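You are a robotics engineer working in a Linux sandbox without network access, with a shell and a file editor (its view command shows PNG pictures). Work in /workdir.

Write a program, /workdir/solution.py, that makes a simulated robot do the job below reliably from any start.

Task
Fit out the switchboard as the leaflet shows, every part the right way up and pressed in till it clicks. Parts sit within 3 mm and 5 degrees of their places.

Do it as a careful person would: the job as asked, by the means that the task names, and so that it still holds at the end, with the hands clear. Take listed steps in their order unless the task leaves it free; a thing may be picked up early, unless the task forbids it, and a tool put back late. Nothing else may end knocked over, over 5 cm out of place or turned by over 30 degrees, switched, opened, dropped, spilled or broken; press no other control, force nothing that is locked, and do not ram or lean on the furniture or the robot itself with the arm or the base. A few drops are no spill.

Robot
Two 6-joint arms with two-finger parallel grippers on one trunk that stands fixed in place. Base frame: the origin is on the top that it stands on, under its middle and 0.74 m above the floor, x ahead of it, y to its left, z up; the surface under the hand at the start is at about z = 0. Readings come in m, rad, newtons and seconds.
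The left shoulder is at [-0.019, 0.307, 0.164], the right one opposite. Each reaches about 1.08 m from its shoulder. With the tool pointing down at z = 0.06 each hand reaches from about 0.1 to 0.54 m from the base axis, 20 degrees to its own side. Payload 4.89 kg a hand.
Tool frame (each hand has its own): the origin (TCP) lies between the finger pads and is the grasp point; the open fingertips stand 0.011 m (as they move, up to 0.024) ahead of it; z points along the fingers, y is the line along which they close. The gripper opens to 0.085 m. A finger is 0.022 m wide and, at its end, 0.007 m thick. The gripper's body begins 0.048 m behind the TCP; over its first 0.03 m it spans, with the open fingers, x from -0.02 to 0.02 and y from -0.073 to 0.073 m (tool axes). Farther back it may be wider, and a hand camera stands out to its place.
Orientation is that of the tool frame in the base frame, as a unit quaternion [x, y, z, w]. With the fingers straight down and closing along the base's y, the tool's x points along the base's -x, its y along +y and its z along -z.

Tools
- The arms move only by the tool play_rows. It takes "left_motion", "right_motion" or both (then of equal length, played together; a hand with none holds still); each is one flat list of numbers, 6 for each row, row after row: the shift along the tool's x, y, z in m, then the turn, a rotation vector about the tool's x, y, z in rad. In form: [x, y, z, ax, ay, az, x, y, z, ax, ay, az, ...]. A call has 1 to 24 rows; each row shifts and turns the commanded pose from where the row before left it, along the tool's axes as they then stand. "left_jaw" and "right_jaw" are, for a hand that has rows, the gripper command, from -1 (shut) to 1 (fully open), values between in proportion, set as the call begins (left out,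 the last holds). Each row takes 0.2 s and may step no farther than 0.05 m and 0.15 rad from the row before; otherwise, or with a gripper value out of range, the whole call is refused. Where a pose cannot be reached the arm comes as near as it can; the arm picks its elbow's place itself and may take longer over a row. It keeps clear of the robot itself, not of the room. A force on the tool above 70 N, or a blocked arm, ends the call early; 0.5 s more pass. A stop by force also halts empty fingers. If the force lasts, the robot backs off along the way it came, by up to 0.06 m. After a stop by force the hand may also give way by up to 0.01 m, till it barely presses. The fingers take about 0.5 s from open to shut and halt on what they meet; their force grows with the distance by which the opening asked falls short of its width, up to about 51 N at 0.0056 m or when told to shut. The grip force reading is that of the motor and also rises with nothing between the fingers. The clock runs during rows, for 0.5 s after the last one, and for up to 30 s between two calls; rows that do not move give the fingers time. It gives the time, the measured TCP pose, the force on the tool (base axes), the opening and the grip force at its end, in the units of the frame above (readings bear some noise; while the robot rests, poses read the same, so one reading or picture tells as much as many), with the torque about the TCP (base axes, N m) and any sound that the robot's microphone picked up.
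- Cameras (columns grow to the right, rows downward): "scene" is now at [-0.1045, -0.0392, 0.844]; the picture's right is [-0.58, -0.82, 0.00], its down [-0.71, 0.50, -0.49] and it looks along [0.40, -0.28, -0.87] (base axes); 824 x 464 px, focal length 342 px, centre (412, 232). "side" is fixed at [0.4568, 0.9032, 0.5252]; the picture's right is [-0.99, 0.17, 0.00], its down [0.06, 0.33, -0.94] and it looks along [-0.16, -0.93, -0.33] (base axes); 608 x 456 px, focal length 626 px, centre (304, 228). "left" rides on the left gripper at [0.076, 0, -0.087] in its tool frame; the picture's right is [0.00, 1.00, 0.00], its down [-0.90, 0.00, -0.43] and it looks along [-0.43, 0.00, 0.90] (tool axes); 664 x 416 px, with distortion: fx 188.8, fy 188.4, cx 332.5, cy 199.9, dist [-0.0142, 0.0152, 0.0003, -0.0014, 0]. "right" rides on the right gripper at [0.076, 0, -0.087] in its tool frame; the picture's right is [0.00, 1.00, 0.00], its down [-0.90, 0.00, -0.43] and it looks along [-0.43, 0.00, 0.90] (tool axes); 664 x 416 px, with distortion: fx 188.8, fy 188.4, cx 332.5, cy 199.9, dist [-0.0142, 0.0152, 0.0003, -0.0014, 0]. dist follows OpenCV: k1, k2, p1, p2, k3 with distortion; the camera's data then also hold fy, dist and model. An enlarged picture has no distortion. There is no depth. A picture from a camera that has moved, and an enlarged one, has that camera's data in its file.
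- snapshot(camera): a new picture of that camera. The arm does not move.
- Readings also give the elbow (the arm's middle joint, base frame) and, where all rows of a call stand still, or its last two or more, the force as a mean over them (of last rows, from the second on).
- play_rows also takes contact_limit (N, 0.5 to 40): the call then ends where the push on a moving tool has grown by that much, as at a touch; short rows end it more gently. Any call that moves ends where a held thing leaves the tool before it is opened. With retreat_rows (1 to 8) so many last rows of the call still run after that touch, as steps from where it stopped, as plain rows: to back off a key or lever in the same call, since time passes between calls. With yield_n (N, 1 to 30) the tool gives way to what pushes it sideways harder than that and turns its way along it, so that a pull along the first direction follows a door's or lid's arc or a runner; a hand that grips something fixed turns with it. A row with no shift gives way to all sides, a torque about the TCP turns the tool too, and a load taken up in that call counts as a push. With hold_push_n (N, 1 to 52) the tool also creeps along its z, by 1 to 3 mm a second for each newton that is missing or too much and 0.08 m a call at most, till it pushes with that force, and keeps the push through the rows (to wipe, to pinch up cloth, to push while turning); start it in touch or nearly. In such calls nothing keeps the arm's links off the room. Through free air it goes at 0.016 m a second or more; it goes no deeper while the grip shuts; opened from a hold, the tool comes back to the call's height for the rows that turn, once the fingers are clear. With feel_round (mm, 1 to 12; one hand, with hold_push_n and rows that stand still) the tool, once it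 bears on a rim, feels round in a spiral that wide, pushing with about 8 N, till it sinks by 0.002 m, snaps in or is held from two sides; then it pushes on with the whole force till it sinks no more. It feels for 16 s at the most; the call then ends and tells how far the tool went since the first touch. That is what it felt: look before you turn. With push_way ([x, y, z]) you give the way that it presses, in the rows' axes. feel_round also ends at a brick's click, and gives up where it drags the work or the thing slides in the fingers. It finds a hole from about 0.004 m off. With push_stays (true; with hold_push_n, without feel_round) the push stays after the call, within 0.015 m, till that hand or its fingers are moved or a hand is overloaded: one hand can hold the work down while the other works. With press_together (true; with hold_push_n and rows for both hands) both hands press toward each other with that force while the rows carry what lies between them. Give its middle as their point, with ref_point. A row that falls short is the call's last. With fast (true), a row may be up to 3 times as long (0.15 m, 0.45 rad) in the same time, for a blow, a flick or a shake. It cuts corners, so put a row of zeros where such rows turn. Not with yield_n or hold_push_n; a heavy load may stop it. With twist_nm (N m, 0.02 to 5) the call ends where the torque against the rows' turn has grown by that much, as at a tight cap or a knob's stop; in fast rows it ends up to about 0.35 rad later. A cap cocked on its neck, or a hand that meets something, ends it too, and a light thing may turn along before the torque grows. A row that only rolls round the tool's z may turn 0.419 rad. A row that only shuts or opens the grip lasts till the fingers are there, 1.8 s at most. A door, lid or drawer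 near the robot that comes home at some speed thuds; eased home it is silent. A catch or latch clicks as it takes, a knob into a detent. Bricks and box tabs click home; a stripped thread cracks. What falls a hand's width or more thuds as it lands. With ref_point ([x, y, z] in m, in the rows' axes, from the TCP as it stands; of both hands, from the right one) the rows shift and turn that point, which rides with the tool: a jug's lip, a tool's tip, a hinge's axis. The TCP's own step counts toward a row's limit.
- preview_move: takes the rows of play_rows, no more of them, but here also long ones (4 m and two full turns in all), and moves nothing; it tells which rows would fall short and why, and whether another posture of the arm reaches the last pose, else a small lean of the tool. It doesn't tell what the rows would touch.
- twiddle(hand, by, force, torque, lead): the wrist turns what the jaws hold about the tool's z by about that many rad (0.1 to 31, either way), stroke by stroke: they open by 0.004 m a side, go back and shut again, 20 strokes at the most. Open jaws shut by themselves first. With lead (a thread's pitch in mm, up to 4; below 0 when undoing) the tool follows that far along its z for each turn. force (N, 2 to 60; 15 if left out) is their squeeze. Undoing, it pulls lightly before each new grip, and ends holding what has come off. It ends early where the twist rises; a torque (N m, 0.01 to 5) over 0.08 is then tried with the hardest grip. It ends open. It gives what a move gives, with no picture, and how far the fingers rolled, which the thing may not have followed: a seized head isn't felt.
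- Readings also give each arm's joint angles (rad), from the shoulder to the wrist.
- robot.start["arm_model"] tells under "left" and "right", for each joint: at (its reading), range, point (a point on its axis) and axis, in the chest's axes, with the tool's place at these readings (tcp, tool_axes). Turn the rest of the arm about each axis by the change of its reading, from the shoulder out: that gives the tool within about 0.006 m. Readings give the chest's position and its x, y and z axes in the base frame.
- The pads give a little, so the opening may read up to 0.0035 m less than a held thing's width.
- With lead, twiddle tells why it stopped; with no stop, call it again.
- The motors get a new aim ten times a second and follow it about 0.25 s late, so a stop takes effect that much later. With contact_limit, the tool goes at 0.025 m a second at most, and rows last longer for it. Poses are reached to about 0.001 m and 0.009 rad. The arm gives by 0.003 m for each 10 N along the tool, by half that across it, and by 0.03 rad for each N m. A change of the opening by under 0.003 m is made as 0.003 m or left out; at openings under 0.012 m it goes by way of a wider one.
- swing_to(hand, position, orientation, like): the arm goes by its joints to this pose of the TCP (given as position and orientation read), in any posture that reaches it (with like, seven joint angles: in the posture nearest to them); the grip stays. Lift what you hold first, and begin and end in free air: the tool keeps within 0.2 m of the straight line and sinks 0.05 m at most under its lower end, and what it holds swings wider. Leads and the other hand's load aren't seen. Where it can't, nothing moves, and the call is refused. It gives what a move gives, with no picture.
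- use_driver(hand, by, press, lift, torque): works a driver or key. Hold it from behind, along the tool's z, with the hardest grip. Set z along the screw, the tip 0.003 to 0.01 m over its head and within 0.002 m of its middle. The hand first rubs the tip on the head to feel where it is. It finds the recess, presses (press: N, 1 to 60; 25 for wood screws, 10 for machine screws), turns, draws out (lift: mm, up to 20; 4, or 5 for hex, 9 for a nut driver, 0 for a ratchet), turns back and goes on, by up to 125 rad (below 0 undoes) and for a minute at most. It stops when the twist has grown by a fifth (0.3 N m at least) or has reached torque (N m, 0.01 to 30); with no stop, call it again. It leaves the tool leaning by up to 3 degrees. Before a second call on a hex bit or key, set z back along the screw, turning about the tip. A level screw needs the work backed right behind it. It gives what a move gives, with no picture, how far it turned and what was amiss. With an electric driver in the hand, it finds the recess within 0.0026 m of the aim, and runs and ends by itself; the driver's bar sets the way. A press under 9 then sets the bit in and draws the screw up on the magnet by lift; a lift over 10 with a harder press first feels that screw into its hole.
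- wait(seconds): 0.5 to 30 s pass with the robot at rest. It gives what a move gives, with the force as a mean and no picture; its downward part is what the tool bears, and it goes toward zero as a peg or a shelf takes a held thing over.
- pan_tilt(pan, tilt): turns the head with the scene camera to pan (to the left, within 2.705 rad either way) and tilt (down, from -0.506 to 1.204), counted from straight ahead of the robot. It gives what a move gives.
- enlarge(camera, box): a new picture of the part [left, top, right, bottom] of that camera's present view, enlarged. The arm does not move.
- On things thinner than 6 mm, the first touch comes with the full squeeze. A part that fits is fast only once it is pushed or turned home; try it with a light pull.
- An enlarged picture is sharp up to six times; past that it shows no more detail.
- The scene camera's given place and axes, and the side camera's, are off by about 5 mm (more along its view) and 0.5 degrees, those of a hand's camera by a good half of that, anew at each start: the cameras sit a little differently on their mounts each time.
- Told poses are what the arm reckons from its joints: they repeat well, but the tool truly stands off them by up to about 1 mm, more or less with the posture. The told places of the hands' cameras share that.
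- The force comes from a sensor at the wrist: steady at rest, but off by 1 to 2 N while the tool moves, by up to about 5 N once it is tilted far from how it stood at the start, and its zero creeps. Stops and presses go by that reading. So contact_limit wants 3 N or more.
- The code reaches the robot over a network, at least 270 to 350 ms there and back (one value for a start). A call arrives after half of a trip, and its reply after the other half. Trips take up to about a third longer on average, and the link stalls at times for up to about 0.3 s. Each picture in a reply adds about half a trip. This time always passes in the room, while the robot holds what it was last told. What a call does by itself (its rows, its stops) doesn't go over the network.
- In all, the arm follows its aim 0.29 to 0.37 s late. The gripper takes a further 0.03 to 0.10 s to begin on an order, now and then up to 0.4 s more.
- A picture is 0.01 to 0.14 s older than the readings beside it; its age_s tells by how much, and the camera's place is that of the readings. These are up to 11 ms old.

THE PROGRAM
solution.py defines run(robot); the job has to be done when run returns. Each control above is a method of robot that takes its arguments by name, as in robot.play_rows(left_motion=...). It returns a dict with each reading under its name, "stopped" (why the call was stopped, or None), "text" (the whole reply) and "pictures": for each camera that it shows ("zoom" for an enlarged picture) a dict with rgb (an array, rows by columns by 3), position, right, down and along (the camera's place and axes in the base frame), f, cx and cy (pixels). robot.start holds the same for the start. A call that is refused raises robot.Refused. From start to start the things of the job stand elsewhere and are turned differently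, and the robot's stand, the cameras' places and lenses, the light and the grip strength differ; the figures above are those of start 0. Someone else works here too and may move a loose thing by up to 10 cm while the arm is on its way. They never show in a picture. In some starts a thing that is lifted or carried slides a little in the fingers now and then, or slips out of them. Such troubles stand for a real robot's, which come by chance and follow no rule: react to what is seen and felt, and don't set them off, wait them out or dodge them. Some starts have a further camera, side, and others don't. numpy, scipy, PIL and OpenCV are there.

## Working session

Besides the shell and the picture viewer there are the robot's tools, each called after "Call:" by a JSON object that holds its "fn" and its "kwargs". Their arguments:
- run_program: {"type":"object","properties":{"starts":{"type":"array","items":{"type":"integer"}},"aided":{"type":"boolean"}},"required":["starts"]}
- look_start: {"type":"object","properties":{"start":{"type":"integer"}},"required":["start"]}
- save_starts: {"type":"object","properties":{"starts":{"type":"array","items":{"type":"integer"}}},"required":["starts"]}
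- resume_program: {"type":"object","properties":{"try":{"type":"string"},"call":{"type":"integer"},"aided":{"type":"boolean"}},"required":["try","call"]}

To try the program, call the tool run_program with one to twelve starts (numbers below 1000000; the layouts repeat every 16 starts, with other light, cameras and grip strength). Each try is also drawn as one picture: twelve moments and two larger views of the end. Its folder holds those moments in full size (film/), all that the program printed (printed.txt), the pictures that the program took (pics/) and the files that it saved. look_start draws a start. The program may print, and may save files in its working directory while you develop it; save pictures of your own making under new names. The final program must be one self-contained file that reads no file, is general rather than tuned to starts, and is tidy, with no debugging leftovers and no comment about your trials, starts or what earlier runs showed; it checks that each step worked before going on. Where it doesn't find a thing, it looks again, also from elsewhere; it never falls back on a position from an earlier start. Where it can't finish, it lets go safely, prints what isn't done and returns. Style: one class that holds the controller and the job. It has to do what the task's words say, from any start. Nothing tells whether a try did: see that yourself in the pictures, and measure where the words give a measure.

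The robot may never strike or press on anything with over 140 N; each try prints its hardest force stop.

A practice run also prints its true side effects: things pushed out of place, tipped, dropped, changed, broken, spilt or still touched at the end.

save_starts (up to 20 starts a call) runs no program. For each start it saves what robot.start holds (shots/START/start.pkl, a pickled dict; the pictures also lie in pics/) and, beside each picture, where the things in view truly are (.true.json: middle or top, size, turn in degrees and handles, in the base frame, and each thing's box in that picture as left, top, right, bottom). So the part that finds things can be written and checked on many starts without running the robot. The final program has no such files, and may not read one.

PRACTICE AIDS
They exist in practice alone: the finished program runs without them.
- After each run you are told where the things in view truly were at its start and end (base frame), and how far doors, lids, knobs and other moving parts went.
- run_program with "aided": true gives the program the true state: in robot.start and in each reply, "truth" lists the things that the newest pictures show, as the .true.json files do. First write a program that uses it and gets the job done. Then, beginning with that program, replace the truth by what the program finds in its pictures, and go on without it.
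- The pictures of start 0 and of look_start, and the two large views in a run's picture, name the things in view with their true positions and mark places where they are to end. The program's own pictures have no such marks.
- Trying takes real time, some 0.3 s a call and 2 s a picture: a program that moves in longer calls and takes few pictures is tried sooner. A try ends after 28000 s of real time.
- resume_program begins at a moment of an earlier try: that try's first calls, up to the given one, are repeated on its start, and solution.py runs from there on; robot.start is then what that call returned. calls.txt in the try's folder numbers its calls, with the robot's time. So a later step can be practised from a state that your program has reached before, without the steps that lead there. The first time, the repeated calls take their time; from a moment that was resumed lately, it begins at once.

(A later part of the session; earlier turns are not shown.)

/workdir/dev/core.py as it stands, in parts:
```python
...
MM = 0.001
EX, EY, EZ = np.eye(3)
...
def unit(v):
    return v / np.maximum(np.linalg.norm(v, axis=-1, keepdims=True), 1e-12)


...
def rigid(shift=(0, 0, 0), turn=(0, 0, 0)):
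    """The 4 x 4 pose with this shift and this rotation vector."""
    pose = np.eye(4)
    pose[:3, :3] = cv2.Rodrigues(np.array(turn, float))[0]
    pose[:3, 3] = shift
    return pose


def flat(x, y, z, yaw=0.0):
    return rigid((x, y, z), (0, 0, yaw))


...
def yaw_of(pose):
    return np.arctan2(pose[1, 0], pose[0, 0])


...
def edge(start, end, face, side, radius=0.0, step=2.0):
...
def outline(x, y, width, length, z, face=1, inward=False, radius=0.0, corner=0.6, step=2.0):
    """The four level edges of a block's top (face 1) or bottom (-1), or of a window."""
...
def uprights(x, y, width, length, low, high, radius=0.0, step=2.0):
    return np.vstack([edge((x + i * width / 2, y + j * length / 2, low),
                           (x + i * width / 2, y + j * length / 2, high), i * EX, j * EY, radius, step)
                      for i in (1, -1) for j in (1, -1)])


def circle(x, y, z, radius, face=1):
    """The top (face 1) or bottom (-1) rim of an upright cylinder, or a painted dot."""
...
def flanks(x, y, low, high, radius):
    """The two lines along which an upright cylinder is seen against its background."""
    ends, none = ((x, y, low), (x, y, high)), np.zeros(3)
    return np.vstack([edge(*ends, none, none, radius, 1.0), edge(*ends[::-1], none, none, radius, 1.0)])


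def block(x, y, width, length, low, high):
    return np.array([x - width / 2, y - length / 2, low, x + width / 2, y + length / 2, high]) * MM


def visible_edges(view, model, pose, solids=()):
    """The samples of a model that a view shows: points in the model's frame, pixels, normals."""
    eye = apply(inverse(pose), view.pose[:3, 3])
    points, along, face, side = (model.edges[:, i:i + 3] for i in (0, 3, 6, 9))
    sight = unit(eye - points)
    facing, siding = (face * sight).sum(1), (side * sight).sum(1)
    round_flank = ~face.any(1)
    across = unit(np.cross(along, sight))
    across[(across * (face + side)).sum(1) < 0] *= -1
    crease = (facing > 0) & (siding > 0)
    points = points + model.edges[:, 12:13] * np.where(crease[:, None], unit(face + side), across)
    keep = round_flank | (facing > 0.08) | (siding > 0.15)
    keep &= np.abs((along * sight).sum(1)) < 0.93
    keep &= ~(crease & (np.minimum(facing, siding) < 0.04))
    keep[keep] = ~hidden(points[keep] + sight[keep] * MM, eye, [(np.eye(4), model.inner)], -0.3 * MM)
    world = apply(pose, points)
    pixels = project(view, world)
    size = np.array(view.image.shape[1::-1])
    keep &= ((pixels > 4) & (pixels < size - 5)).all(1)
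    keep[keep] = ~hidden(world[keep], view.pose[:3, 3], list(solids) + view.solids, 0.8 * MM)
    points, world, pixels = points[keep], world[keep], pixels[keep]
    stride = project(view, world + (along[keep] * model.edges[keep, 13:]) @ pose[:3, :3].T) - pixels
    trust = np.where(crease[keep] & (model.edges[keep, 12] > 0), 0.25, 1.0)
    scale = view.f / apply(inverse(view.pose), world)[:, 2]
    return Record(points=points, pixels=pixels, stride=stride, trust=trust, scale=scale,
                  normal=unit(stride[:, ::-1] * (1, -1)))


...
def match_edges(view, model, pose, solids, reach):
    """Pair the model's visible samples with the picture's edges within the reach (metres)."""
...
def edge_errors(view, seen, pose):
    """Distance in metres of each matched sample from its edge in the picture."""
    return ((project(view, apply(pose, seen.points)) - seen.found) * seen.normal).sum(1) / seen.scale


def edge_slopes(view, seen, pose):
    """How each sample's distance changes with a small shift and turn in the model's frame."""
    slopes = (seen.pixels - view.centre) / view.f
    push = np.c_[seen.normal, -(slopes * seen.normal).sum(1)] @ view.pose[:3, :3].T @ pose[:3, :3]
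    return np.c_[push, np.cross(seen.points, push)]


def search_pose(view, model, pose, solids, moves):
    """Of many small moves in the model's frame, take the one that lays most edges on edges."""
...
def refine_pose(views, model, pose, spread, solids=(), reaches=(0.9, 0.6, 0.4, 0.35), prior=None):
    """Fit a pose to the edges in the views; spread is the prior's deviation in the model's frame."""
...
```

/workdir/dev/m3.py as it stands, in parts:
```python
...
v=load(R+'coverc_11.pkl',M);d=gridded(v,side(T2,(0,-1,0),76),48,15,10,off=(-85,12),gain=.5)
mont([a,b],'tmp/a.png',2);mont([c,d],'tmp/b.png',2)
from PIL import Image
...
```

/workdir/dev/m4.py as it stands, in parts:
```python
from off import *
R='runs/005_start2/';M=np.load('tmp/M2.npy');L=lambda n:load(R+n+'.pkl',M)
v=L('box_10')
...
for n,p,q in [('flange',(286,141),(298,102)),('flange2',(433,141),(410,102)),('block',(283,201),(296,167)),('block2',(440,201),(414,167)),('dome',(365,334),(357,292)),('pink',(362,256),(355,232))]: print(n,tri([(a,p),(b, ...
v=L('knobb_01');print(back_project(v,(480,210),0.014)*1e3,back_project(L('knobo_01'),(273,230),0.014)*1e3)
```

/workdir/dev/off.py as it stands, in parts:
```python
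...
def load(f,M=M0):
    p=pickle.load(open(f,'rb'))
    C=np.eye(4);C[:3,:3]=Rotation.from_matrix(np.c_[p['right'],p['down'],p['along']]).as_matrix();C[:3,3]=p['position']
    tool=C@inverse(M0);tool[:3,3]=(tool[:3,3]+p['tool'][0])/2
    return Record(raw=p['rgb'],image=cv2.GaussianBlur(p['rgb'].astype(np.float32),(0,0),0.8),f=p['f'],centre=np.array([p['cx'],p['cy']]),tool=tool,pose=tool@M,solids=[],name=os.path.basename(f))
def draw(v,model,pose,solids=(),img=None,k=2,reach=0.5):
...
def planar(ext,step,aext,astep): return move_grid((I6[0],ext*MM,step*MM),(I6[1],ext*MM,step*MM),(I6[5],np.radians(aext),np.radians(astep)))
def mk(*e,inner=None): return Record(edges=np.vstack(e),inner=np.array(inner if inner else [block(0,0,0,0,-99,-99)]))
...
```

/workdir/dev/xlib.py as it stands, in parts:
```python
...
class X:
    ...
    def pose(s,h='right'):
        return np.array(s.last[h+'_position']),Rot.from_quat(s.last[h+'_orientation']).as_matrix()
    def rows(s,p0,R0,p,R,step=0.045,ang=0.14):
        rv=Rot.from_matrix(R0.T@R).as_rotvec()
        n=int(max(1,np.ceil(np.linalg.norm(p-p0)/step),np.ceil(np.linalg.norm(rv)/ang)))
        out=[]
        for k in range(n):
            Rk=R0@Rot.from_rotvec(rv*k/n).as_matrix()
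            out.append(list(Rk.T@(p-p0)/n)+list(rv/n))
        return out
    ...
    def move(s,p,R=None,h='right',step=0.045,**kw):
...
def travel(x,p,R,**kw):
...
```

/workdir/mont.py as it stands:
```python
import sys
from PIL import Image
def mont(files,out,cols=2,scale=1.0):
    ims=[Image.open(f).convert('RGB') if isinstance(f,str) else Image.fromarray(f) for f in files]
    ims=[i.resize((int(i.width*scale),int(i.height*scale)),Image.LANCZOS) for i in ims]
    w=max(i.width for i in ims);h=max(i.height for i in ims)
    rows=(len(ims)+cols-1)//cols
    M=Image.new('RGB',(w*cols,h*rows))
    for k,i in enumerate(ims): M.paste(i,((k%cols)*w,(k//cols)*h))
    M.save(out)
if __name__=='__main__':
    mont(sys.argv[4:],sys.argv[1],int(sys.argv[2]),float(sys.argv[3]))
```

```bash
cd /workdir; sed -i 's/    return Record(points=points, pixels=pixels, stride=stride, trust=trust, scale=scale,/    return Record(points=points, pixels=pixels, stride=stride, trust=trust, scale=scale, keep=keep,/' dev/core.py
cat >> dev/off.py <<'E'
def pfit(build,par,free,views,poses,groups,reaches=(1.5,1.0,0.6,0.45,0.4),solids=(),fixz=True,vs=0.25e-3):
    """joint fit of params, object poses (x,y,z,yaw) and per-view shifts. groups[i]=index of pose for view i"""
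    par=dict(par);poses=list(poses);base=[v.pose.copy() for v in views];sh=np.zeros((len(views),3));p0=dict(par)
    for reach in reaches:
        m=build(**par);n=len(free)+4*len(poses)+3*len(views);H=np.zeros((n,n));g=np.zeros(n);rows=[]
        dm=[]
        for k in free:
            e=1e-6;m2=build(**{**par,k:par[k]+e})
            if m2.edges.shape!=m.edges.shape: e=-e;m2=build(**{**par,k:par[k]+e})
            dm.append((m2.edges-m.edges)/e)
        for i,v in enumerate(views):
            T=poses[groups[i]];s=match_edges(v,m,T,solids,reach*MM)
            if not len(s.points):continue
            e=edge_errors(v,s,T);S=edge_slopes(v,s,T);J=np.zeros((len(e),n))
            E=m.edges[s.keep];off=unit(s.points-E[:,:3])
            for j,d in enumerate(dm): J[:,j]=((d[s.keep,:3]+d[s.keep,12:13]*off)*S[:,:3]).sum(1)
            k=len(free)+4*groups[i];J[:,k:k+4]=S[:,[0,1,2,5]]
            k=len(free)+4*len(poses)+3*i;J[:,k:k+3]=-S[:,:3]@T[:3,:3].T
            rows.append((J,e,s.weight,np.maximum(.3*reach*MM,.4/s.scale)))
        J,e,w,gr=[np.concatenate(x) for x in zip(*rows)]
        pr=np.r_[np.full(len(free),1/2.**2),np.tile([1e4,1e4,1/(3e-4 if fixz else 3e-3)**2,1e2],len(poses)),np.full(3*len(views),1/vs**2)]
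        x0=np.r_[[par[k]-p0[k] for k in free],np.zeros(4*len(poses)),sh.ravel()];x=np.zeros(n)
        for it in range(8):
            W=w/(1+((e+J@x)/gr)**2)/(3*gr)**2;H=J.T*W@J+np.diag(pr)
            x=np.linalg.solve(H,-J.T@(W*e)-pr*x0)
        for j,k in enumerate(free):par[k]+=x[j]
        for j in range(len(poses)):
            d=x[len(free)+4*j:][:4];poses[j]=poses[j]@flat(*d)
        sh+=x[len(free)+4*len(poses):].reshape(-1,3)
        for v,b,d in zip(views,base,sh):v.pose=rigid(d)@b
    sd=np.sqrt(np.diag(np.linalg.inv(H)))
    print('  '.join(f'{k}={par[k]:.2f}({sd[j]:.2f})' for j,k in enumerate(free)),'| inl',round(float((w*(np.abs(e+J@x)<2*gr)).mean()),2),'shift sd',sh.std(0)*1e3,[(T[:3,3]*1e3,round(np.degrees(yaw_of(T)),2)) for T in poses])
    return par,poses
E
cat > dev/m5.py <<'E'
from off import *
R='runs/005_start2/';M=np.load('tmp/M2.npy')
def L(*pats): return [load(f,M) for p in pats for f in sorted(glob.glob(R+p+'.pkl'))]
def body(w,l,r,lo,bw,bl,bz):
    return [outline(0,0,w,l,30,radius=r),outline(0,0,w,l,lo,-1,radius=r),uprights(0,0,w,l,lo+1,29,r),uprights(0,0,bw,bl,bz+.5,lo-1),outline(0,0,bw,bl,bz,-1)],[block(0,0,w,l,lo,30),block(0,0,bw,bl,bz,lo)]
def rocker(w,l,r,lo,bw,bl,bz,pw,y0,y1,z0,z1,by,bh,bx):
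    e,i=body(w,l,r,lo,bw,bl,bz);z=lambda y:z0+(z1-z0)*(y-y0)/(y1-y0)
    e+=[edge((s*pw/2,y0,z0),(s*pw/2,y1,z1),EZ,s*EX) for s in(1,-1)]+[edge((-pw/2,y0,z0),(pw/2,y0,z0),EZ,-EY),outline(0,by,bx,bh,z(by),corner=.3,step=1)]
    return mk(*e,inner=i+[block(0,-10,pw,18,30,32)])
def socket(w,l,r,lo,bw,bl,bz,hx,hy,hr,px,py,pr,ey,er):
    e,i=body(w,l,r,lo,bw,bl,bz)
    return mk(*e,*[circle(s*hx,hy,30,hr) for s in(1,-1)],*[circle(s*px,py,30,pr) for s in(1,-1)],circle(0,ey,30,er),inner=i)
def fan(w,l,r,lo,bw,bl,bz,R0,a0,da,r0,dr,sr,sz,tr,tz):
    e,i=body(w,l,r,lo,bw,bl,bz)
    e+=[circle(R0*np.cos(np.radians(a0-k*da)),R0*np.sin(np.radians(a0-k*da)),30,r0+k*dr) for k in range(6)]
    return mk(*e,circle(0,0,sz,sr),circle(0,0,tz,tr),inner=i+[block(0,0,5,5,30,38)])
def pilot(w,l,r,lo,bw,bl,bz,y,lw,ll,z,lr):
    e,i=body(w,l,r,lo,bw,bl,bz);return mk(*e,outline(0,y,lw,ll,z,radius=lr,corner=1),inner=i)
def bell(w,l,r,lo,bw,bl,bz,y,br,z):
    e,i=body(w,l,r,lo,bw,bl,bz);return mk(*e,circle(0,y,z,br),inner=i)
def usb(w,l,r,lo,bw,bl,bz,y,a,b):
    e,i=body(w,l,r,lo,bw,bl,bz);return mk(*e,outline(0,y,a,b,30.1,step=1),inner=i)
B1=dict(w=21.7,l=44.7,r=.8,lo=22.3,bw=19.3,bl=38.3,bz=3);B2=dict(B1,w=43.9,r=.5,bw=41.5)
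def go(name,build,par,sets,fixed=(),pre=2,**kw):
    views=[];groups=[];poses=[]
    for pats,(x,y,a,*z) in sets:
        V=L(*pats);m=build(**par);T=flat(x,y,z[0] if z else 0,np.radians(a))
        T=search_pose(V[0],m,T,(),planar(pre,.25,1,.25))
        poses.append(refine_pose(V,m,T,[2e-3,2e-3,2e-4,1e-4,1e-4,.02]).pose);views+=V;groups+=[len(poses)-1]*len(V)
    print(name);par,poses=pfit(build,par,[k for k in par if k not in fixed],views,poses,groups,**kw)
    return [draw(v,build(**par),poses[g],k=1) for v,g in zip(views,groups)]
if __name__=='__main__':
  r=dict(reaches=(.8,.6,.5,.4,.4))
  go('rocker',rocker,dict(B1,pw=18,y0=-19,y1=19,z0=33.8,z1=30.6,by=13,bh=3.6,bx=10),[(['rocker_*'],(0.208,-0.055,-58)),(['power_*'],(0.214,-0.686,-85))],**r)
  go('socket',socket,dict(B2,hx=9.5,hy=-7,hr=3,px=8.25,py=3,pr=2.4,ey=13,er=3.8),[(['sockw_*'],(0.172,-0.898,-66)),(['sockg_*'],(0.295,-0.876,-105))],**r)
  go('fan',fan,dict(B2,R0=17.3,a0=205,da=46,r0=1.25,dr=.25,sr=3.1,sz=39,tr=2.1,tz=40),[(['fan_*'],(0.165,0.07,-115)),(['dimmer_*'],(0.2955,0.059,-104.4))],**r)
  go('pilot',pilot,dict(B1,y=7.5,lw=15,ll=19,z=32.5,lr=1),[(['pilot_*'],(0.089,-0.541,-80))],**r)
  go('bell',bell,dict(B1,y=-6,br=8,z=33),[(['bell_*'],(0.142,-0.089,-127))],**r)
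  go('usb',usb,dict(B1,y=5,a=14,b=7),[(['usb_*'],(0.137,-0.23,-66))],**r)
E
cat > dev/m6.py <<'E'
from m5 import *
def box(w,l,z,wall,r,bw,bl,bz,sx,sy,sr,sz):
    return mk(outline(0,0,w,l,z,radius=r,corner=7,step=4),outline(0,0,w-2*wall,l-2*wall,z,inward=True,corner=5,step=4),outline(0,0,bw,bl,bz,corner=1,step=4),outline(0,0,w,l,bz,-1,corner=7,step=4),
      *[circle(i*sx,j*sy,sz,sr) for i in(1,-1) for j in(1,-1)],inner=[block(s*(w-wall)/2,0,wall,l,0,z) for s in(1,-1)]+[block(0,s*(l-wall)/2,w,wall,0,z) for s in(1,-1)])
def frame(w,l,r,pitch,rib,end,y0,y1):
    e=[outline(0,0,w,l,14,radius=r,corner=7,step=4)]
    for s,row in((1,(1,1,1,1,1,2,2)),(-1,(1,2,1,1,1,1,2))):
        a=-4.5
        for n in row:
            x0=a*pitch+rib/2 if a>-4 else -end;a+=n;x1=a*pitch-rib/2 if a<4 else end
            e.append(outline((x0+x1)/2,s*(y0+y1)/2,x1-x0,y1-y0,14,inward=True,step=4))
    return mk(*e)
def cover(w,l,r,end,y0,y1):
    return mk(outline(0,0,w,l,12,radius=r,corner=7,step=4),*[outline(0,s*(y0+y1)/2,2*end,y1-y0,12,inward=True,step=4) for s in(1,-1)])
def knob(R0,z0,R1,z1):
    return mk(circle(0,0,z0,R0),circle(0,0,z1,R1),flanks(0,0,1,z0-1,R0),circle(0,0,0,R0,-1),inner=[block(0,0,R0*1.4,R0*1.4,0,z0)])
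def charger(w,l,h,r,a,b):
    return mk(outline(0,0,w,l,h,radius=r,corner=r),uprights(0,0,w,l,r,h-r,r),outline(0,0,w,l,0,-1,radius=r,corner=r),outline(0,0,a,b,h,step=1),inner=[block(0,0,w-2,l-2,1,h-1)])
def lamp(w,l,h,r,dr,dz):
    return mk(outline(0,0,w,l,h,radius=r,corner=r),uprights(0,0,w,l,r,h-r,r),outline(0,0,w,l,0,-1,radius=r,corner=r),inner=[block(0,0,w-2,l-2,1,h-1),block(0,0,30,30,h,h+18)])
def rest(w,l,h,fw,fh):
    return mk(outline(0,0,w,l,h,step=4),*[edge((s*fw/2,-l/2,fh),(s*fw/2,l/2,fh),EZ,s*EX) for s in(1,-1)],inner=[block(0,0,w,l,0,h),block(-41,0,38,24,h,64),block(44,0,36,36,h,60)])
if __name__=='__main__':
  ims=[]
  a=go('box',box,dict(w=240,l=140,z=54,wall=3.3,r=.5,bw=274,bl=174,bz=8,sx=128,sy=78,sr=4,sz=8.5),[(['box_*','boxc_?0','boxc_01'],(0.273,-0.397,-90))],pre=3);ims+=[a[1],a[3],a[6]]
  a=go('frame',frame,dict(w=240,l=140,r=.5,pitch=22.4,rib=2,end=100,y0=10.5,y1=49.5),[(['frame_*','../003_start2/xx'],(0.3576,-0.117,-82))],reaches=(.8,.6,.5,.4))
  a=go('cover',cover,dict(w=252,l=152,r=.5,end=101.3,y0=7,y1=53),[(['cover_*','coverc_?0'],(0.37,-0.666,-82))])
  a=go('knobb',knob,dict(R0=12,z0=12,R1=10.5,z1=14),[(['knobb_?0','knobb_01','knobb_11'],(0.3706,0.052,0))],pre=4);ims+=[a[3]]
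  a=go('knobo',knob,dict(R0=10,z0=12,R1=8.5,z1=14),[(['knobo_?0','knobo_01','knobo_21'],(0.3627,-0.843,0))],pre=4);ims+=[a[3]]
  a=go('rest',rest,dict(w=142,l=40,h=22,fw=168,fh=3),[(['lamp_*','charger_*','boxc_?0'],(0.386,-0.399,-90))],pre=3)
  a=go('charger',charger,dict(w=36,l=22,h=41,r=3,a=13,b=6),[(['charger_*','boxc_10','boxc_01'],(0.386,-0.358,-90,.022))],pre=3);ims+=[a[1],a[2]]
  a=go('lamp',lamp,dict(w=34,l=34,h=20,r=3,dr=15,dz=0),[(['lamp_*'],(0.3865,-0.443,-90,.022))],pre=3,fixed=('dr','dz'));ims+=[a[2],a[4]]
  mont(ims,'tmp/a.png',3)
E
python3 dev/m5.py; python3 dev/m6.py
```

```text
rocker
w=21.73(0.10)  l=44.97(0.10)  r=0.09(0.24)  lo=22.61(0.22)  bw=19.76(0.12)  bl=37.95(0.11)  bz=3.23(0.15)  pw=18.16(0.05)  y0=-19.07(0.06)  y1=19.05(2.00)  z0=33.77(0.13)  z1=31.39(0.18)  by=12.83(0.05)  bh=3.60(0.07)  bx=10.11(0.14) | inl 0.83 shift sd [0.13 0.15 0.11] [(array([206.94, -55.29,  -0.23]), np.float64(-58.51)), (array([ 214.08, -685.5 ,   -0.23]), np.float64(-84.59))]
socket
w=44.12(0.11)  l=45.10(0.11)  r=0.61(0.21)  lo=21.84(0.18)  bw=42.18(0.18)  bl=37.94(0.17)  bz=2.86(0.15)  hx=9.50(0.05)  hy=-7.03(0.06)  hr=2.91(0.04)  px=8.21(0.05)  py=3.03(0.06)  pr=2.34(0.04)  ey=13.05(0.07)  er=3.72(0.04) | inl 0.9 shift sd [0.07 0.16 0.07] [(array([ 172.56, -897.43,    0.19]), np.float64(-66.28)), (array([ 294.95, -875.38,    0.  ]), np.float64(-104.63))]
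fan
w=44.03(0.10)  l=45.08(0.09)  r=0.88(0.16)  lo=21.58(0.13)  bw=42.09(0.13)  bl=37.95(0.11)  bz=2.86(0.13)  R0=17.24(0.03)  a0=204.96(0.19)  da=45.99(0.06)  r0=1.20(0.03)  dr=0.25(0.01)  sr=2.98(0.04)  sz=38.87(0.12)  tr=2.03(0.05)  tz=39.87(0.14) | inl 0.86 shift sd [0.15 0.22 0.1 ] [(array([164.39,  69.71,   0.16]), np.float64(-114.95)), (array([294.88,  57.96,  -0.21]), np.float64(-104.52))]
pilot
w=21.82(0.69)  l=45.20(0.78)  r=-0.09(0.19)  lo=22.39(0.65)  bw=19.70(0.21)  bl=37.92(0.16)  bz=3.09(0.39)  y=7.44(0.08)  lw=14.93(0.39)  ll=18.85(0.17)  z=31.97(0.44)  lr=0.01(0.77) | inl 0.89 shift sd [0.05 0.04 0.03] [(array([  89.63, -540.92,    0.01]), np.float64(-80.5))]
bell
w=21.51(0.99)  l=44.82(1.11)  r=-0.17(0.26)  lo=22.30(2.00)  bw=19.30(2.00)  bl=38.30(2.00)  bz=3.00(2.00)  y=-5.98(0.08)  br=8.01(0.06)  z=32.65(0.63) | inl 0.99 shift sd [0.22 0.02 0.02] [(array([141.44, -89.39,   0.13]), np.float64(-127.3))]
usb
w=20.93(0.26)  l=44.26(0.22)  r=0.02(0.44)  lo=21.19(0.38)  bw=19.89(0.24)  bl=37.95(0.24)  bz=2.91(0.38)  y=5.36(0.07)  a=14.21(0.20)  b=7.26(0.08) | inl 0.82 shift sd [0.09 0.15 0.03] [(array([ 136.26, -229.98,   -0.05]), np.float64(-65.75))]
box
w=241.68(0.55)  l=140.62(0.47)  z=52.33(0.39)  wall=3.43(0.23)  r=-0.77(0.11)  bw=272.63(0.52)  bl=171.67(0.27)  bz=8.68(0.54)  sx=129.06(0.35)  sy=77.20(0.24)  sr=4.22(0.22)  sz=8.39(0.69) | inl 0.59 shift sd [0.33 0.14 0.12] [(array([ 274.1 , -400.91,    0.2 ]), np.float64(-90.06))]
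frame
w=240.77(1.02)  l=140.42(0.63)  r=1.22(1.23)  pitch=22.37(0.04)  rib=1.49(0.09)  end=99.48(0.16)  y0=10.56(0.07)  y1=49.43(0.09) | inl 0.87 shift sd [0.11 0.09 0.11] [(array([ 357.64, -117.16,   -0.29]), np.float64(-82.04))]
cover
w=251.84(0.96)  l=151.81(0.90)  r=-0.36(0.20)  end=100.90(0.12)  y0=6.93(0.04)  y1=52.99(0.07) | inl 0.98 shift sd [0.18 0.14 0.11] [(array([ 369.89, -666.28,   -0.26]), np.float64(-81.77))]
knobb
R0=12.68(0.08)  z0=12.18(0.39)  R1=11.90(0.04)  z1=15.59(0.38) | inl 0.47 shift sd [0.04 0.12 0.01] [(array([371.65,  52.11,   0.05]), np.float64(3.28))]
knobo
R0=10.06(0.05)  z0=13.79(0.26)  R1=10.06(0.06)  z1=13.80(0.27) | inl 0.38 shift sd [0.07 0.04 0.01] [(array([ 362.64, -844.96,    0.26]), np.float64(0.14))]
rest
w=139.78(0.20)  l=40.10(0.06)  h=21.49(0.36)  fw=167.54(0.18)  fh=3.34(0.39) | inl 0.95 shift sd [0.21 0.11 0.09] [(array([ 386.46, -399.68,   -0.02]), np.float64(-90.07))]
charger
w=35.55(0.13)  l=21.52(0.10)  h=42.36(0.22)  r=4.51(0.23)  a=13.36(0.12)  b=5.98(0.09) | inl 0.75 shift sd [0.22 0.09 0.09] [(array([ 386.32, -357.69,   22.05]), np.float64(-90.07))]
lamp
w=35.42(0.37)  l=35.73(0.15)  h=19.54(0.44)  r=3.58(0.71) | inl 0.59 shift sd [0.17 0.13 0.08] [(array([ 387.84, -441.84,   21.94]), np.float64(-89.99))]
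```

View /workdir/tmp/a.png

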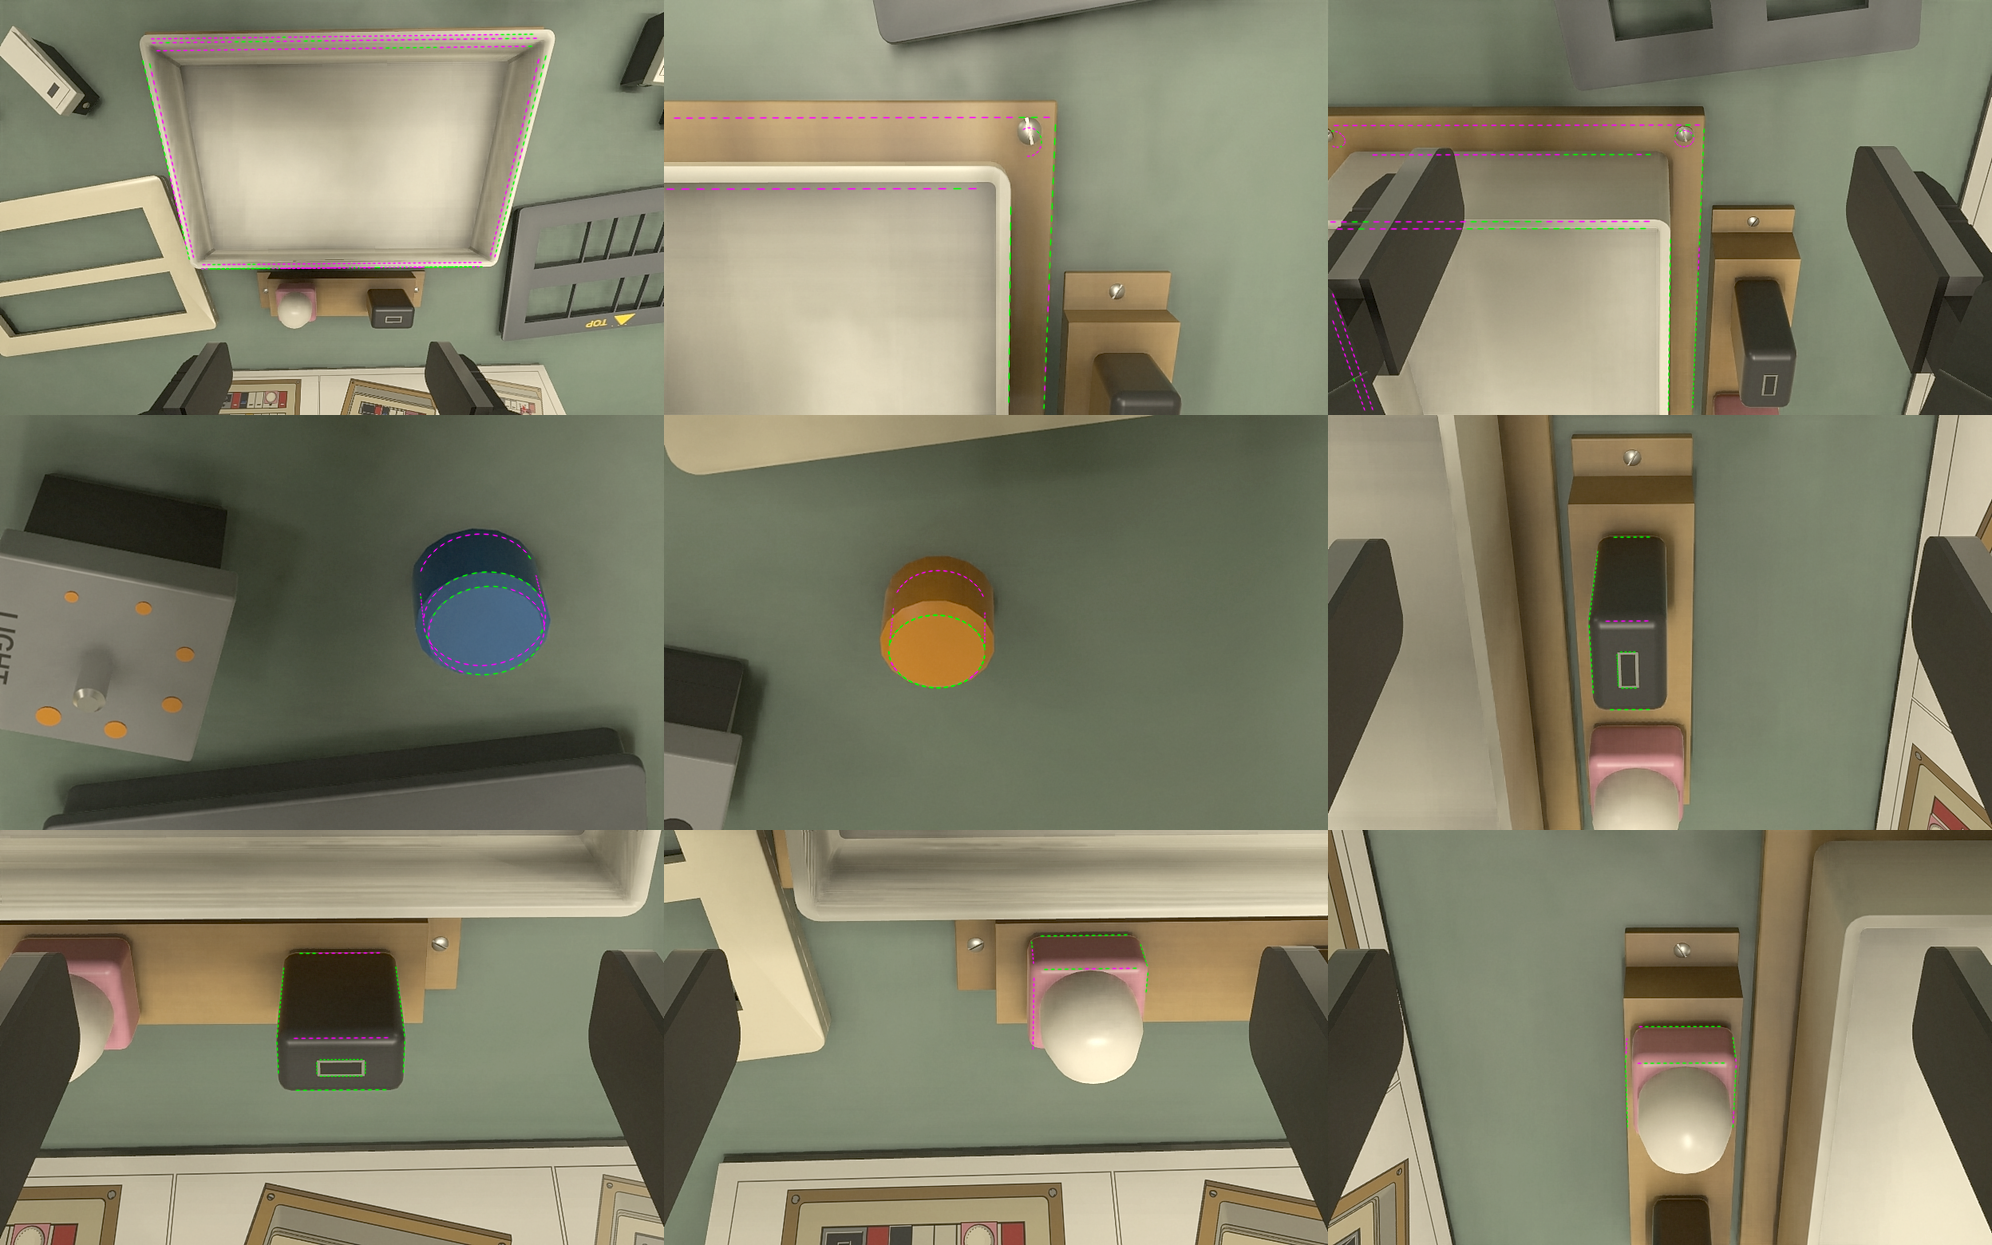

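```bash
cd /workdir; cat > dev/m7.py <<'E'
from m6 import *
def box(w,l,z,wall,bw,bl,bz):
    return mk(outline(0,0,w,l,z,corner=7,step=4),outline(0,0,w-2*wall,l-2*wall,z,inward=True,corner=5,step=4),outline(0,0,bw,bl,bz,corner=1,step=4),outline(0,0,w,l,bz,-1,corner=7,step=4),
      inner=[block(s*(w-wall)/2,0,wall,l,0,z) for s in(1,-1)]+[block(0,s*(l-wall)/2,w,wall,0,z) for s in(1,-1)]+[block(0,0,w,l,0,bz+2)])
def lamp(w,l,h,r,dr,dz):
    return mk(outline(0,0,w,l,h,radius=r,corner=r),uprights(0,0,w,l,r,h-r,r),outline(0,0,w,l,0,-1,radius=r,corner=r),inner=[block(0,0,w-2,l-2,1,h-1),block(0,0,30,30,h,h+18)])
ims=[]
a=go('box',box,dict(w=240,l=140,z=53,wall=3,bw=276,bl=176,bz=8),[(['boxc_?0','box_*','coverc_00','coverc_10'],(0.2725,-0.3985,-90))],pre=1);ims+=[a[0],a[4],a[5]]
a=go('knobb',knob,dict(R0=13.8,z0=12,R1=11.9,z1=14),[(['knobb_?0','knobb_01','knobb_11'],(0.3715,0.052,0))],pre=2,reaches=(.8,.6,.5,.4));ims+=[a[3]]
a=go('knobo',knob,dict(R0=11.9,z0=12,R1=9.9,z1=14),[(['knobo_?0','knobo_01','knobo_21'],(0.3627,-0.845,0))],pre=2,reaches=(.8,.6,.5,.4));ims+=[a[3]]
a=go('lamp',lamp,dict(w=36,l=36,h=20,r=3,dr=15,dz=0),[(['lamp_*'],(0.3864,-0.4417,-90,.022))],pre=.5,fixed=('dr','dz'));ims+=[a[2]]
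mont(ims,'tmp/a.png',3)
E
python3 dev/m7.py
```

```text
box
w=240.09(0.21)  l=141.80(0.19)  z=54.25(0.39)  wall=4.09(0.06)  bw=274.61(0.28)  bl=172.48(0.31)  bz=11.28(0.60) | inl 0.61 shift sd [0.2  0.09 0.16] [(array([ 273.57, -397.78,    0.23]), np.float64(-90.04))]
knobb
R0=13.84(0.03)  z0=13.84(0.14)  R1=11.88(0.04)  z1=15.95(0.14) | inl 0.96 shift sd [0.16 0.13 0.04] [(array([371.44,  52.12,  -0.02]), np.float64(-7.65))]
knobo
R0=11.90(0.03)  z0=13.88(0.15)  R1=9.90(0.04)  z1=15.96(0.16) | inl 0.94 shift sd [0.2  0.05 0.02] [(array([ 363.  , -843.01,    0.2 ]), np.float64(-5.71))]
lamp
w=36.49(0.46)  l=37.18(0.15)  h=19.55(0.46)  r=3.77(0.74) | inl 0.59 shift sd [0.15 0.04 0.04] [(array([ 384.97, -441.4 ,   22.22]), np.float64(-90.11))]
```

View /workdir/tmp/a.png

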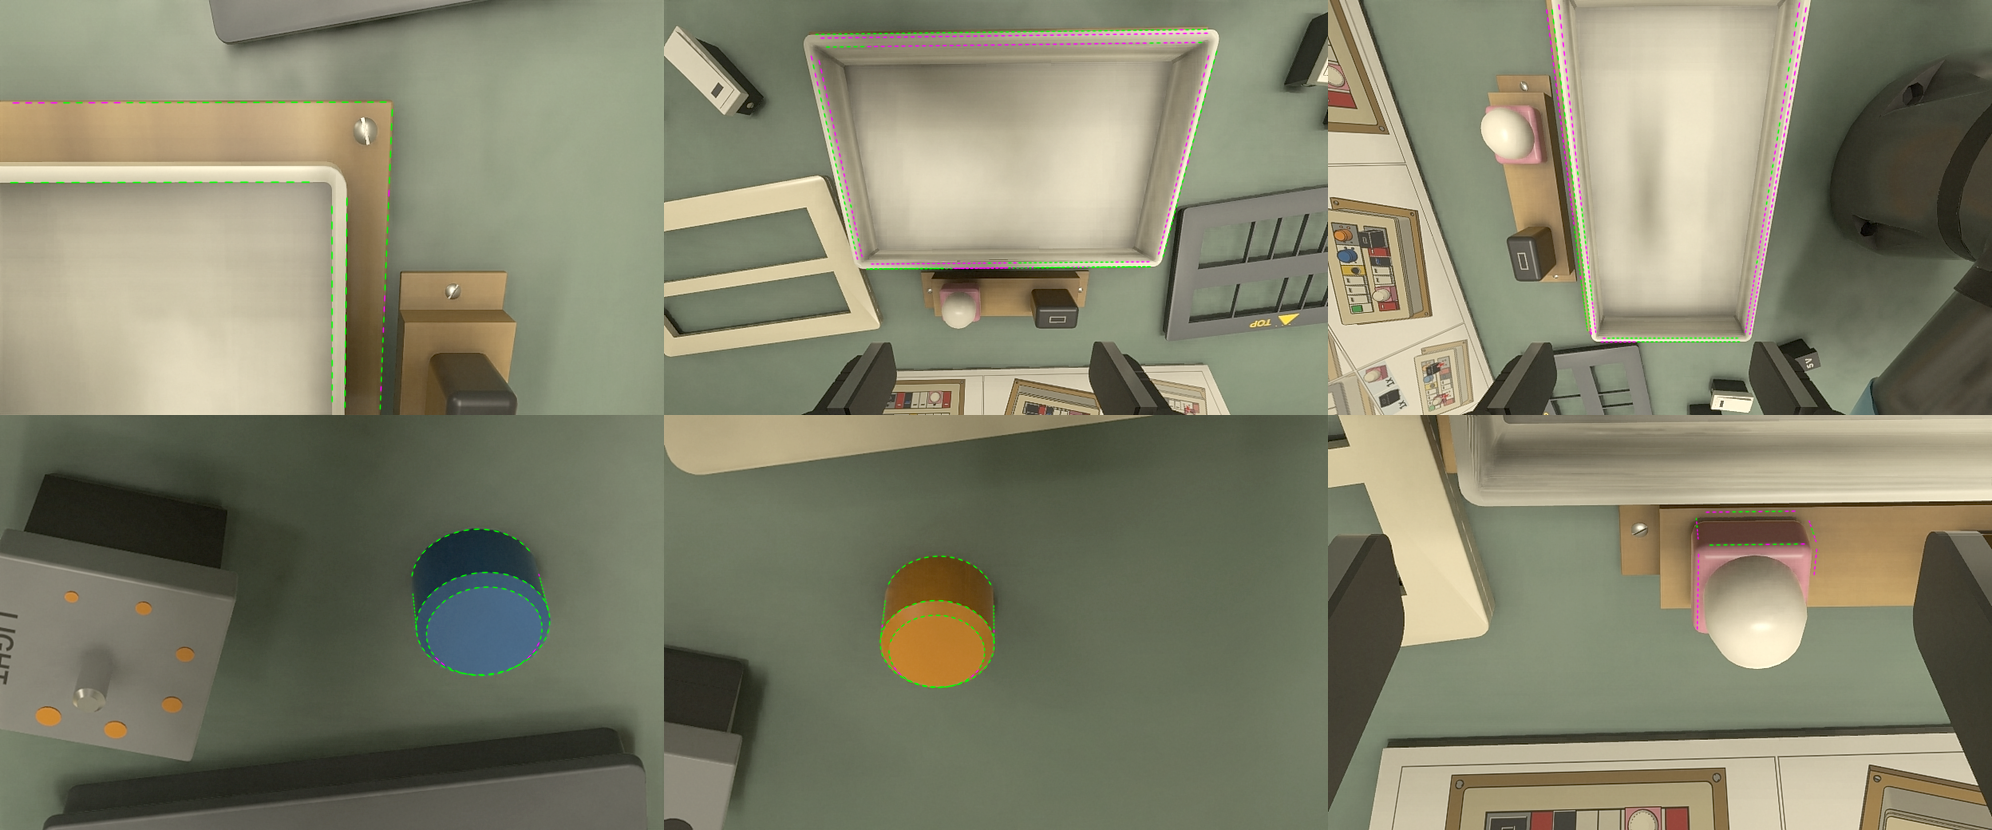

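```bash
cd /workdir; cat > dev/m8.py <<'E'
from m6 import *
def box(w,l,z,wall):
    return mk(outline(0,0,w,l,z,corner=7,step=4),outline(0,0,w-2*wall,l-2*wall,z,inward=True,corner=5,step=4),
      inner=[block(s*(w-wall)/2,0,wall,l,0,z) for s in(1,-1)]+[block(0,s*(l-wall)/2,w,wall,0,z) for s in(1,-1)])
def board(bw,bl,bz):
    return mk(outline(0,0,bw,bl,bz,corner=1,step=4),inner=[block(0,0,246,146,0,54)])
S=['boxc_?0','box_*','coverc_00','coverc_10','boxc_01','boxc_11']
for w,l,z in ((240,140,54),(244,144,50),(242,142,53),(244,144,52),(244,144,54),(240,140,56)):
    go('box',box,dict(w=w,l=l,z=z,wall=3.5),[(S,(0.2725,-0.3985,-90))],pre=1,reaches=(2,1.5,1.5,1,1,.7,.5,.4))
for w,l,z in ((276,176,8),(280,180,6),(278,178,8),(280,180,8)):
    go('board',board,dict(bw=w,bl=l,bz=z),[(S,(0.2725,-0.3985,-90))],pre=1,reaches=(2,1.5,1.5,1,1,.7,.5,.4))
for w,l,h in((34,34,20),(34,34,18),(34,32,22),(36,34,18)):
    go('lamp',lamp,dict(w=w,l=l,h=h,r=3,dr=15,dz=0),[(['lamp_*'],(0.3864,-0.4425,-90,.022))],pre=.5,fixed=('dr','dz'))
E
python3 dev/m8.py | grep '|'
```

```text
w=240.15(0.19)  l=140.33(0.16)  z=53.95(0.35)  wall=4.05(0.06) | inl 0.63 shift sd [0.19 0.11 0.13] [(array([ 274.28, -397.81,    0.38]), np.float64(-89.98))]
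w=242.86(0.19)  l=143.46(0.17)  z=49.71(0.36)  wall=3.72(0.07) | inl 0.51 shift sd [0.11 0.2  0.05] [(array([ 270.58, -399.28,   -0.23]), np.float64(-89.98))]
w=243.80(0.18)  l=144.03(0.15)  z=53.65(0.35)  wall=3.89(0.05) | inl 0.78 shift sd [0.2  0.16 0.12] [(array([ 272.41, -399.68,    0.55]), np.float64(-90.01))]
w=243.83(0.18)  l=144.06(0.15)  z=53.11(0.35)  wall=3.90(0.05) | inl 0.78 shift sd [0.2  0.16 0.11] [(array([ 272.41, -399.68,    1.06]), np.float64(-90.01))]
w=243.80(0.18)  l=144.02(0.14)  z=54.29(0.35)  wall=3.85(0.05) | inl 0.78 shift sd [0.2  0.16 0.12] [(array([ 272.43, -399.68,   -0.09]), np.float64(-90.01))]
w=240.13(0.19)  l=140.31(0.16)  z=54.85(0.35)  wall=4.01(0.06) | inl 0.63 shift sd [0.19 0.11 0.13] [(array([ 274.28, -397.82,   -0.5 ]), np.float64(-89.98))]
bw=275.96(0.37)  bl=175.19(0.39)  bz=8.24(0.47) | inl 0.78 shift sd [0.19 0.06 0.05] [(array([ 272.31, -397.98,   -0.03]), np.float64(-90.13))]
bw=280.47(0.29)  bl=178.43(0.36)  bz=7.81(0.46) | inl 0.79 shift sd [0.25 0.09 0.08] [(array([ 270.96, -400.27,    0.51]), np.float64(-90.05))]
bw=280.44(0.29)  bl=178.31(0.36)  bz=8.33(0.46) | inl 0.79 shift sd [0.24 0.1  0.09] [(array([ 270.99, -400.26,    0.09]), np.float64(-90.06))]
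bw=280.48(0.29)  bl=178.40(0.36)  bz=8.28(0.46) | inl 0.79 shift sd [0.25 0.09 0.08] [(array([ 270.96, -400.27,    0.1 ]), np.float64(-90.06))]
w=35.10(0.38)  l=33.65(0.19)  h=19.60(0.47)  r=3.59(0.73) | inl 0.56 shift sd [0.13 0.07 0.03] [(array([ 386.71, -442.05,   22.18]), np.float64(-89.99))]
w=35.27(0.38)  l=33.44(0.18)  h=19.10(0.45)  r=3.00(0.73) | inl 0.59 shift sd [0.12 0.14 0.08] [(array([ 386.81, -441.88,   22.24]), np.float64(-89.92))]
w=35.17(0.39)  l=31.75(0.19)  h=21.23(0.48)  r=3.44(0.74) | inl 0.44 shift sd [0.08 0.07 0.05] [(array([ 385.85, -441.95,   22.13]), np.float64(-89.82))]
w=34.58(0.37)  l=32.95(0.17)  h=19.85(0.44)  r=0.19(0.70) | inl 0.54 shift sd [0.13 0.06 0.03] [(array([ 386.92, -442.33,   21.71]), np.float64(-90.01))]
```

```bash
cd /workdir
cat > dev/robot0.py <<'E'
import pickle
BASE = np.array([0.06, -0.42])
TILT = np.radians(25.5)
NOMINAL_MOUNT = np.array([[0, -np.cos(TILT), -np.sin(TILT), 0.0767], [1, 0, 0, 0],
                          [0, -np.sin(TILT), np.cos(TILT), -0.087], [0, 0, 0, 1]])
def pointing_down(x, y, z, heading, lean=(0, 0)):
    return rigid((x, y, z), (*lean, 0)) @ flat(0, 0, 0, heading) @ rigid(turn=(np.pi, 0, 0))
class J:
    def __init__(s,robot):
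        s.robot=robot;s.state=robot.start;s.aim=s.told();s.lens=robot.start['pictures']['right']
    def told(s,h='right'):
        T=np.eye(4);T[:3,:3]=Rotation.from_quat(s.state[h+'_orientation']).as_matrix();T[:3,3]=s.state[h+'_position'];return T
    def go(s,T):
        x=X(s.robot);x.pose=lambda h='right':(s.aim[:3,3].copy(),s.aim[:3,:3].copy()) if not hasattr(x,'reply') else (np.array(x.last['right_position']),None)
        travel(x,T[:3,3],T[:3,:3]);s.state=x.reply;s.aim=T
    def shot(s,name,box):
        p=dict(s.robot.enlarge(camera='right',box=box)['pictures']['zoom']);p['tool']=(np.array(s.state['right_position']),s.aim)
        pickle.dump(p,open(name+'.pkl','wb'))
def run(robot):
    x=X(robot);pl,Rl=x.pose('left');pr,Rr=x.pose()
    x.move([pl[0],pl[1],0.42],h='left');x.move([0.35,0.38,0.42],h='left')
    j=J(robot)
    j.go(rigid((0,0,0.38-pr[2]))@j.aim)
    j.go(pointing_down(0.30,-0.44,0.38,np.pi))
    j.go(pointing_down(0.36,-0.44,0.27,np.pi,(0,-0.55)))
    j.shot('leaflet',[130,0,534,250])
    for i,y in enumerate((-0.46,-0.68,-0.88,-0.28,-0.1,0.06)):
        j.go(pointing_down(0.29,y,0.26,np.pi/2))
        j.shot(f'survey{i}',[166,15,498,223])
    pickle.dump(robot.start['truth'],open('truth.pkl','wb'))
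E
cat dev/core.py dev/xlib.py dev/robot0.py > solution.py
```

```text
(no output)
```

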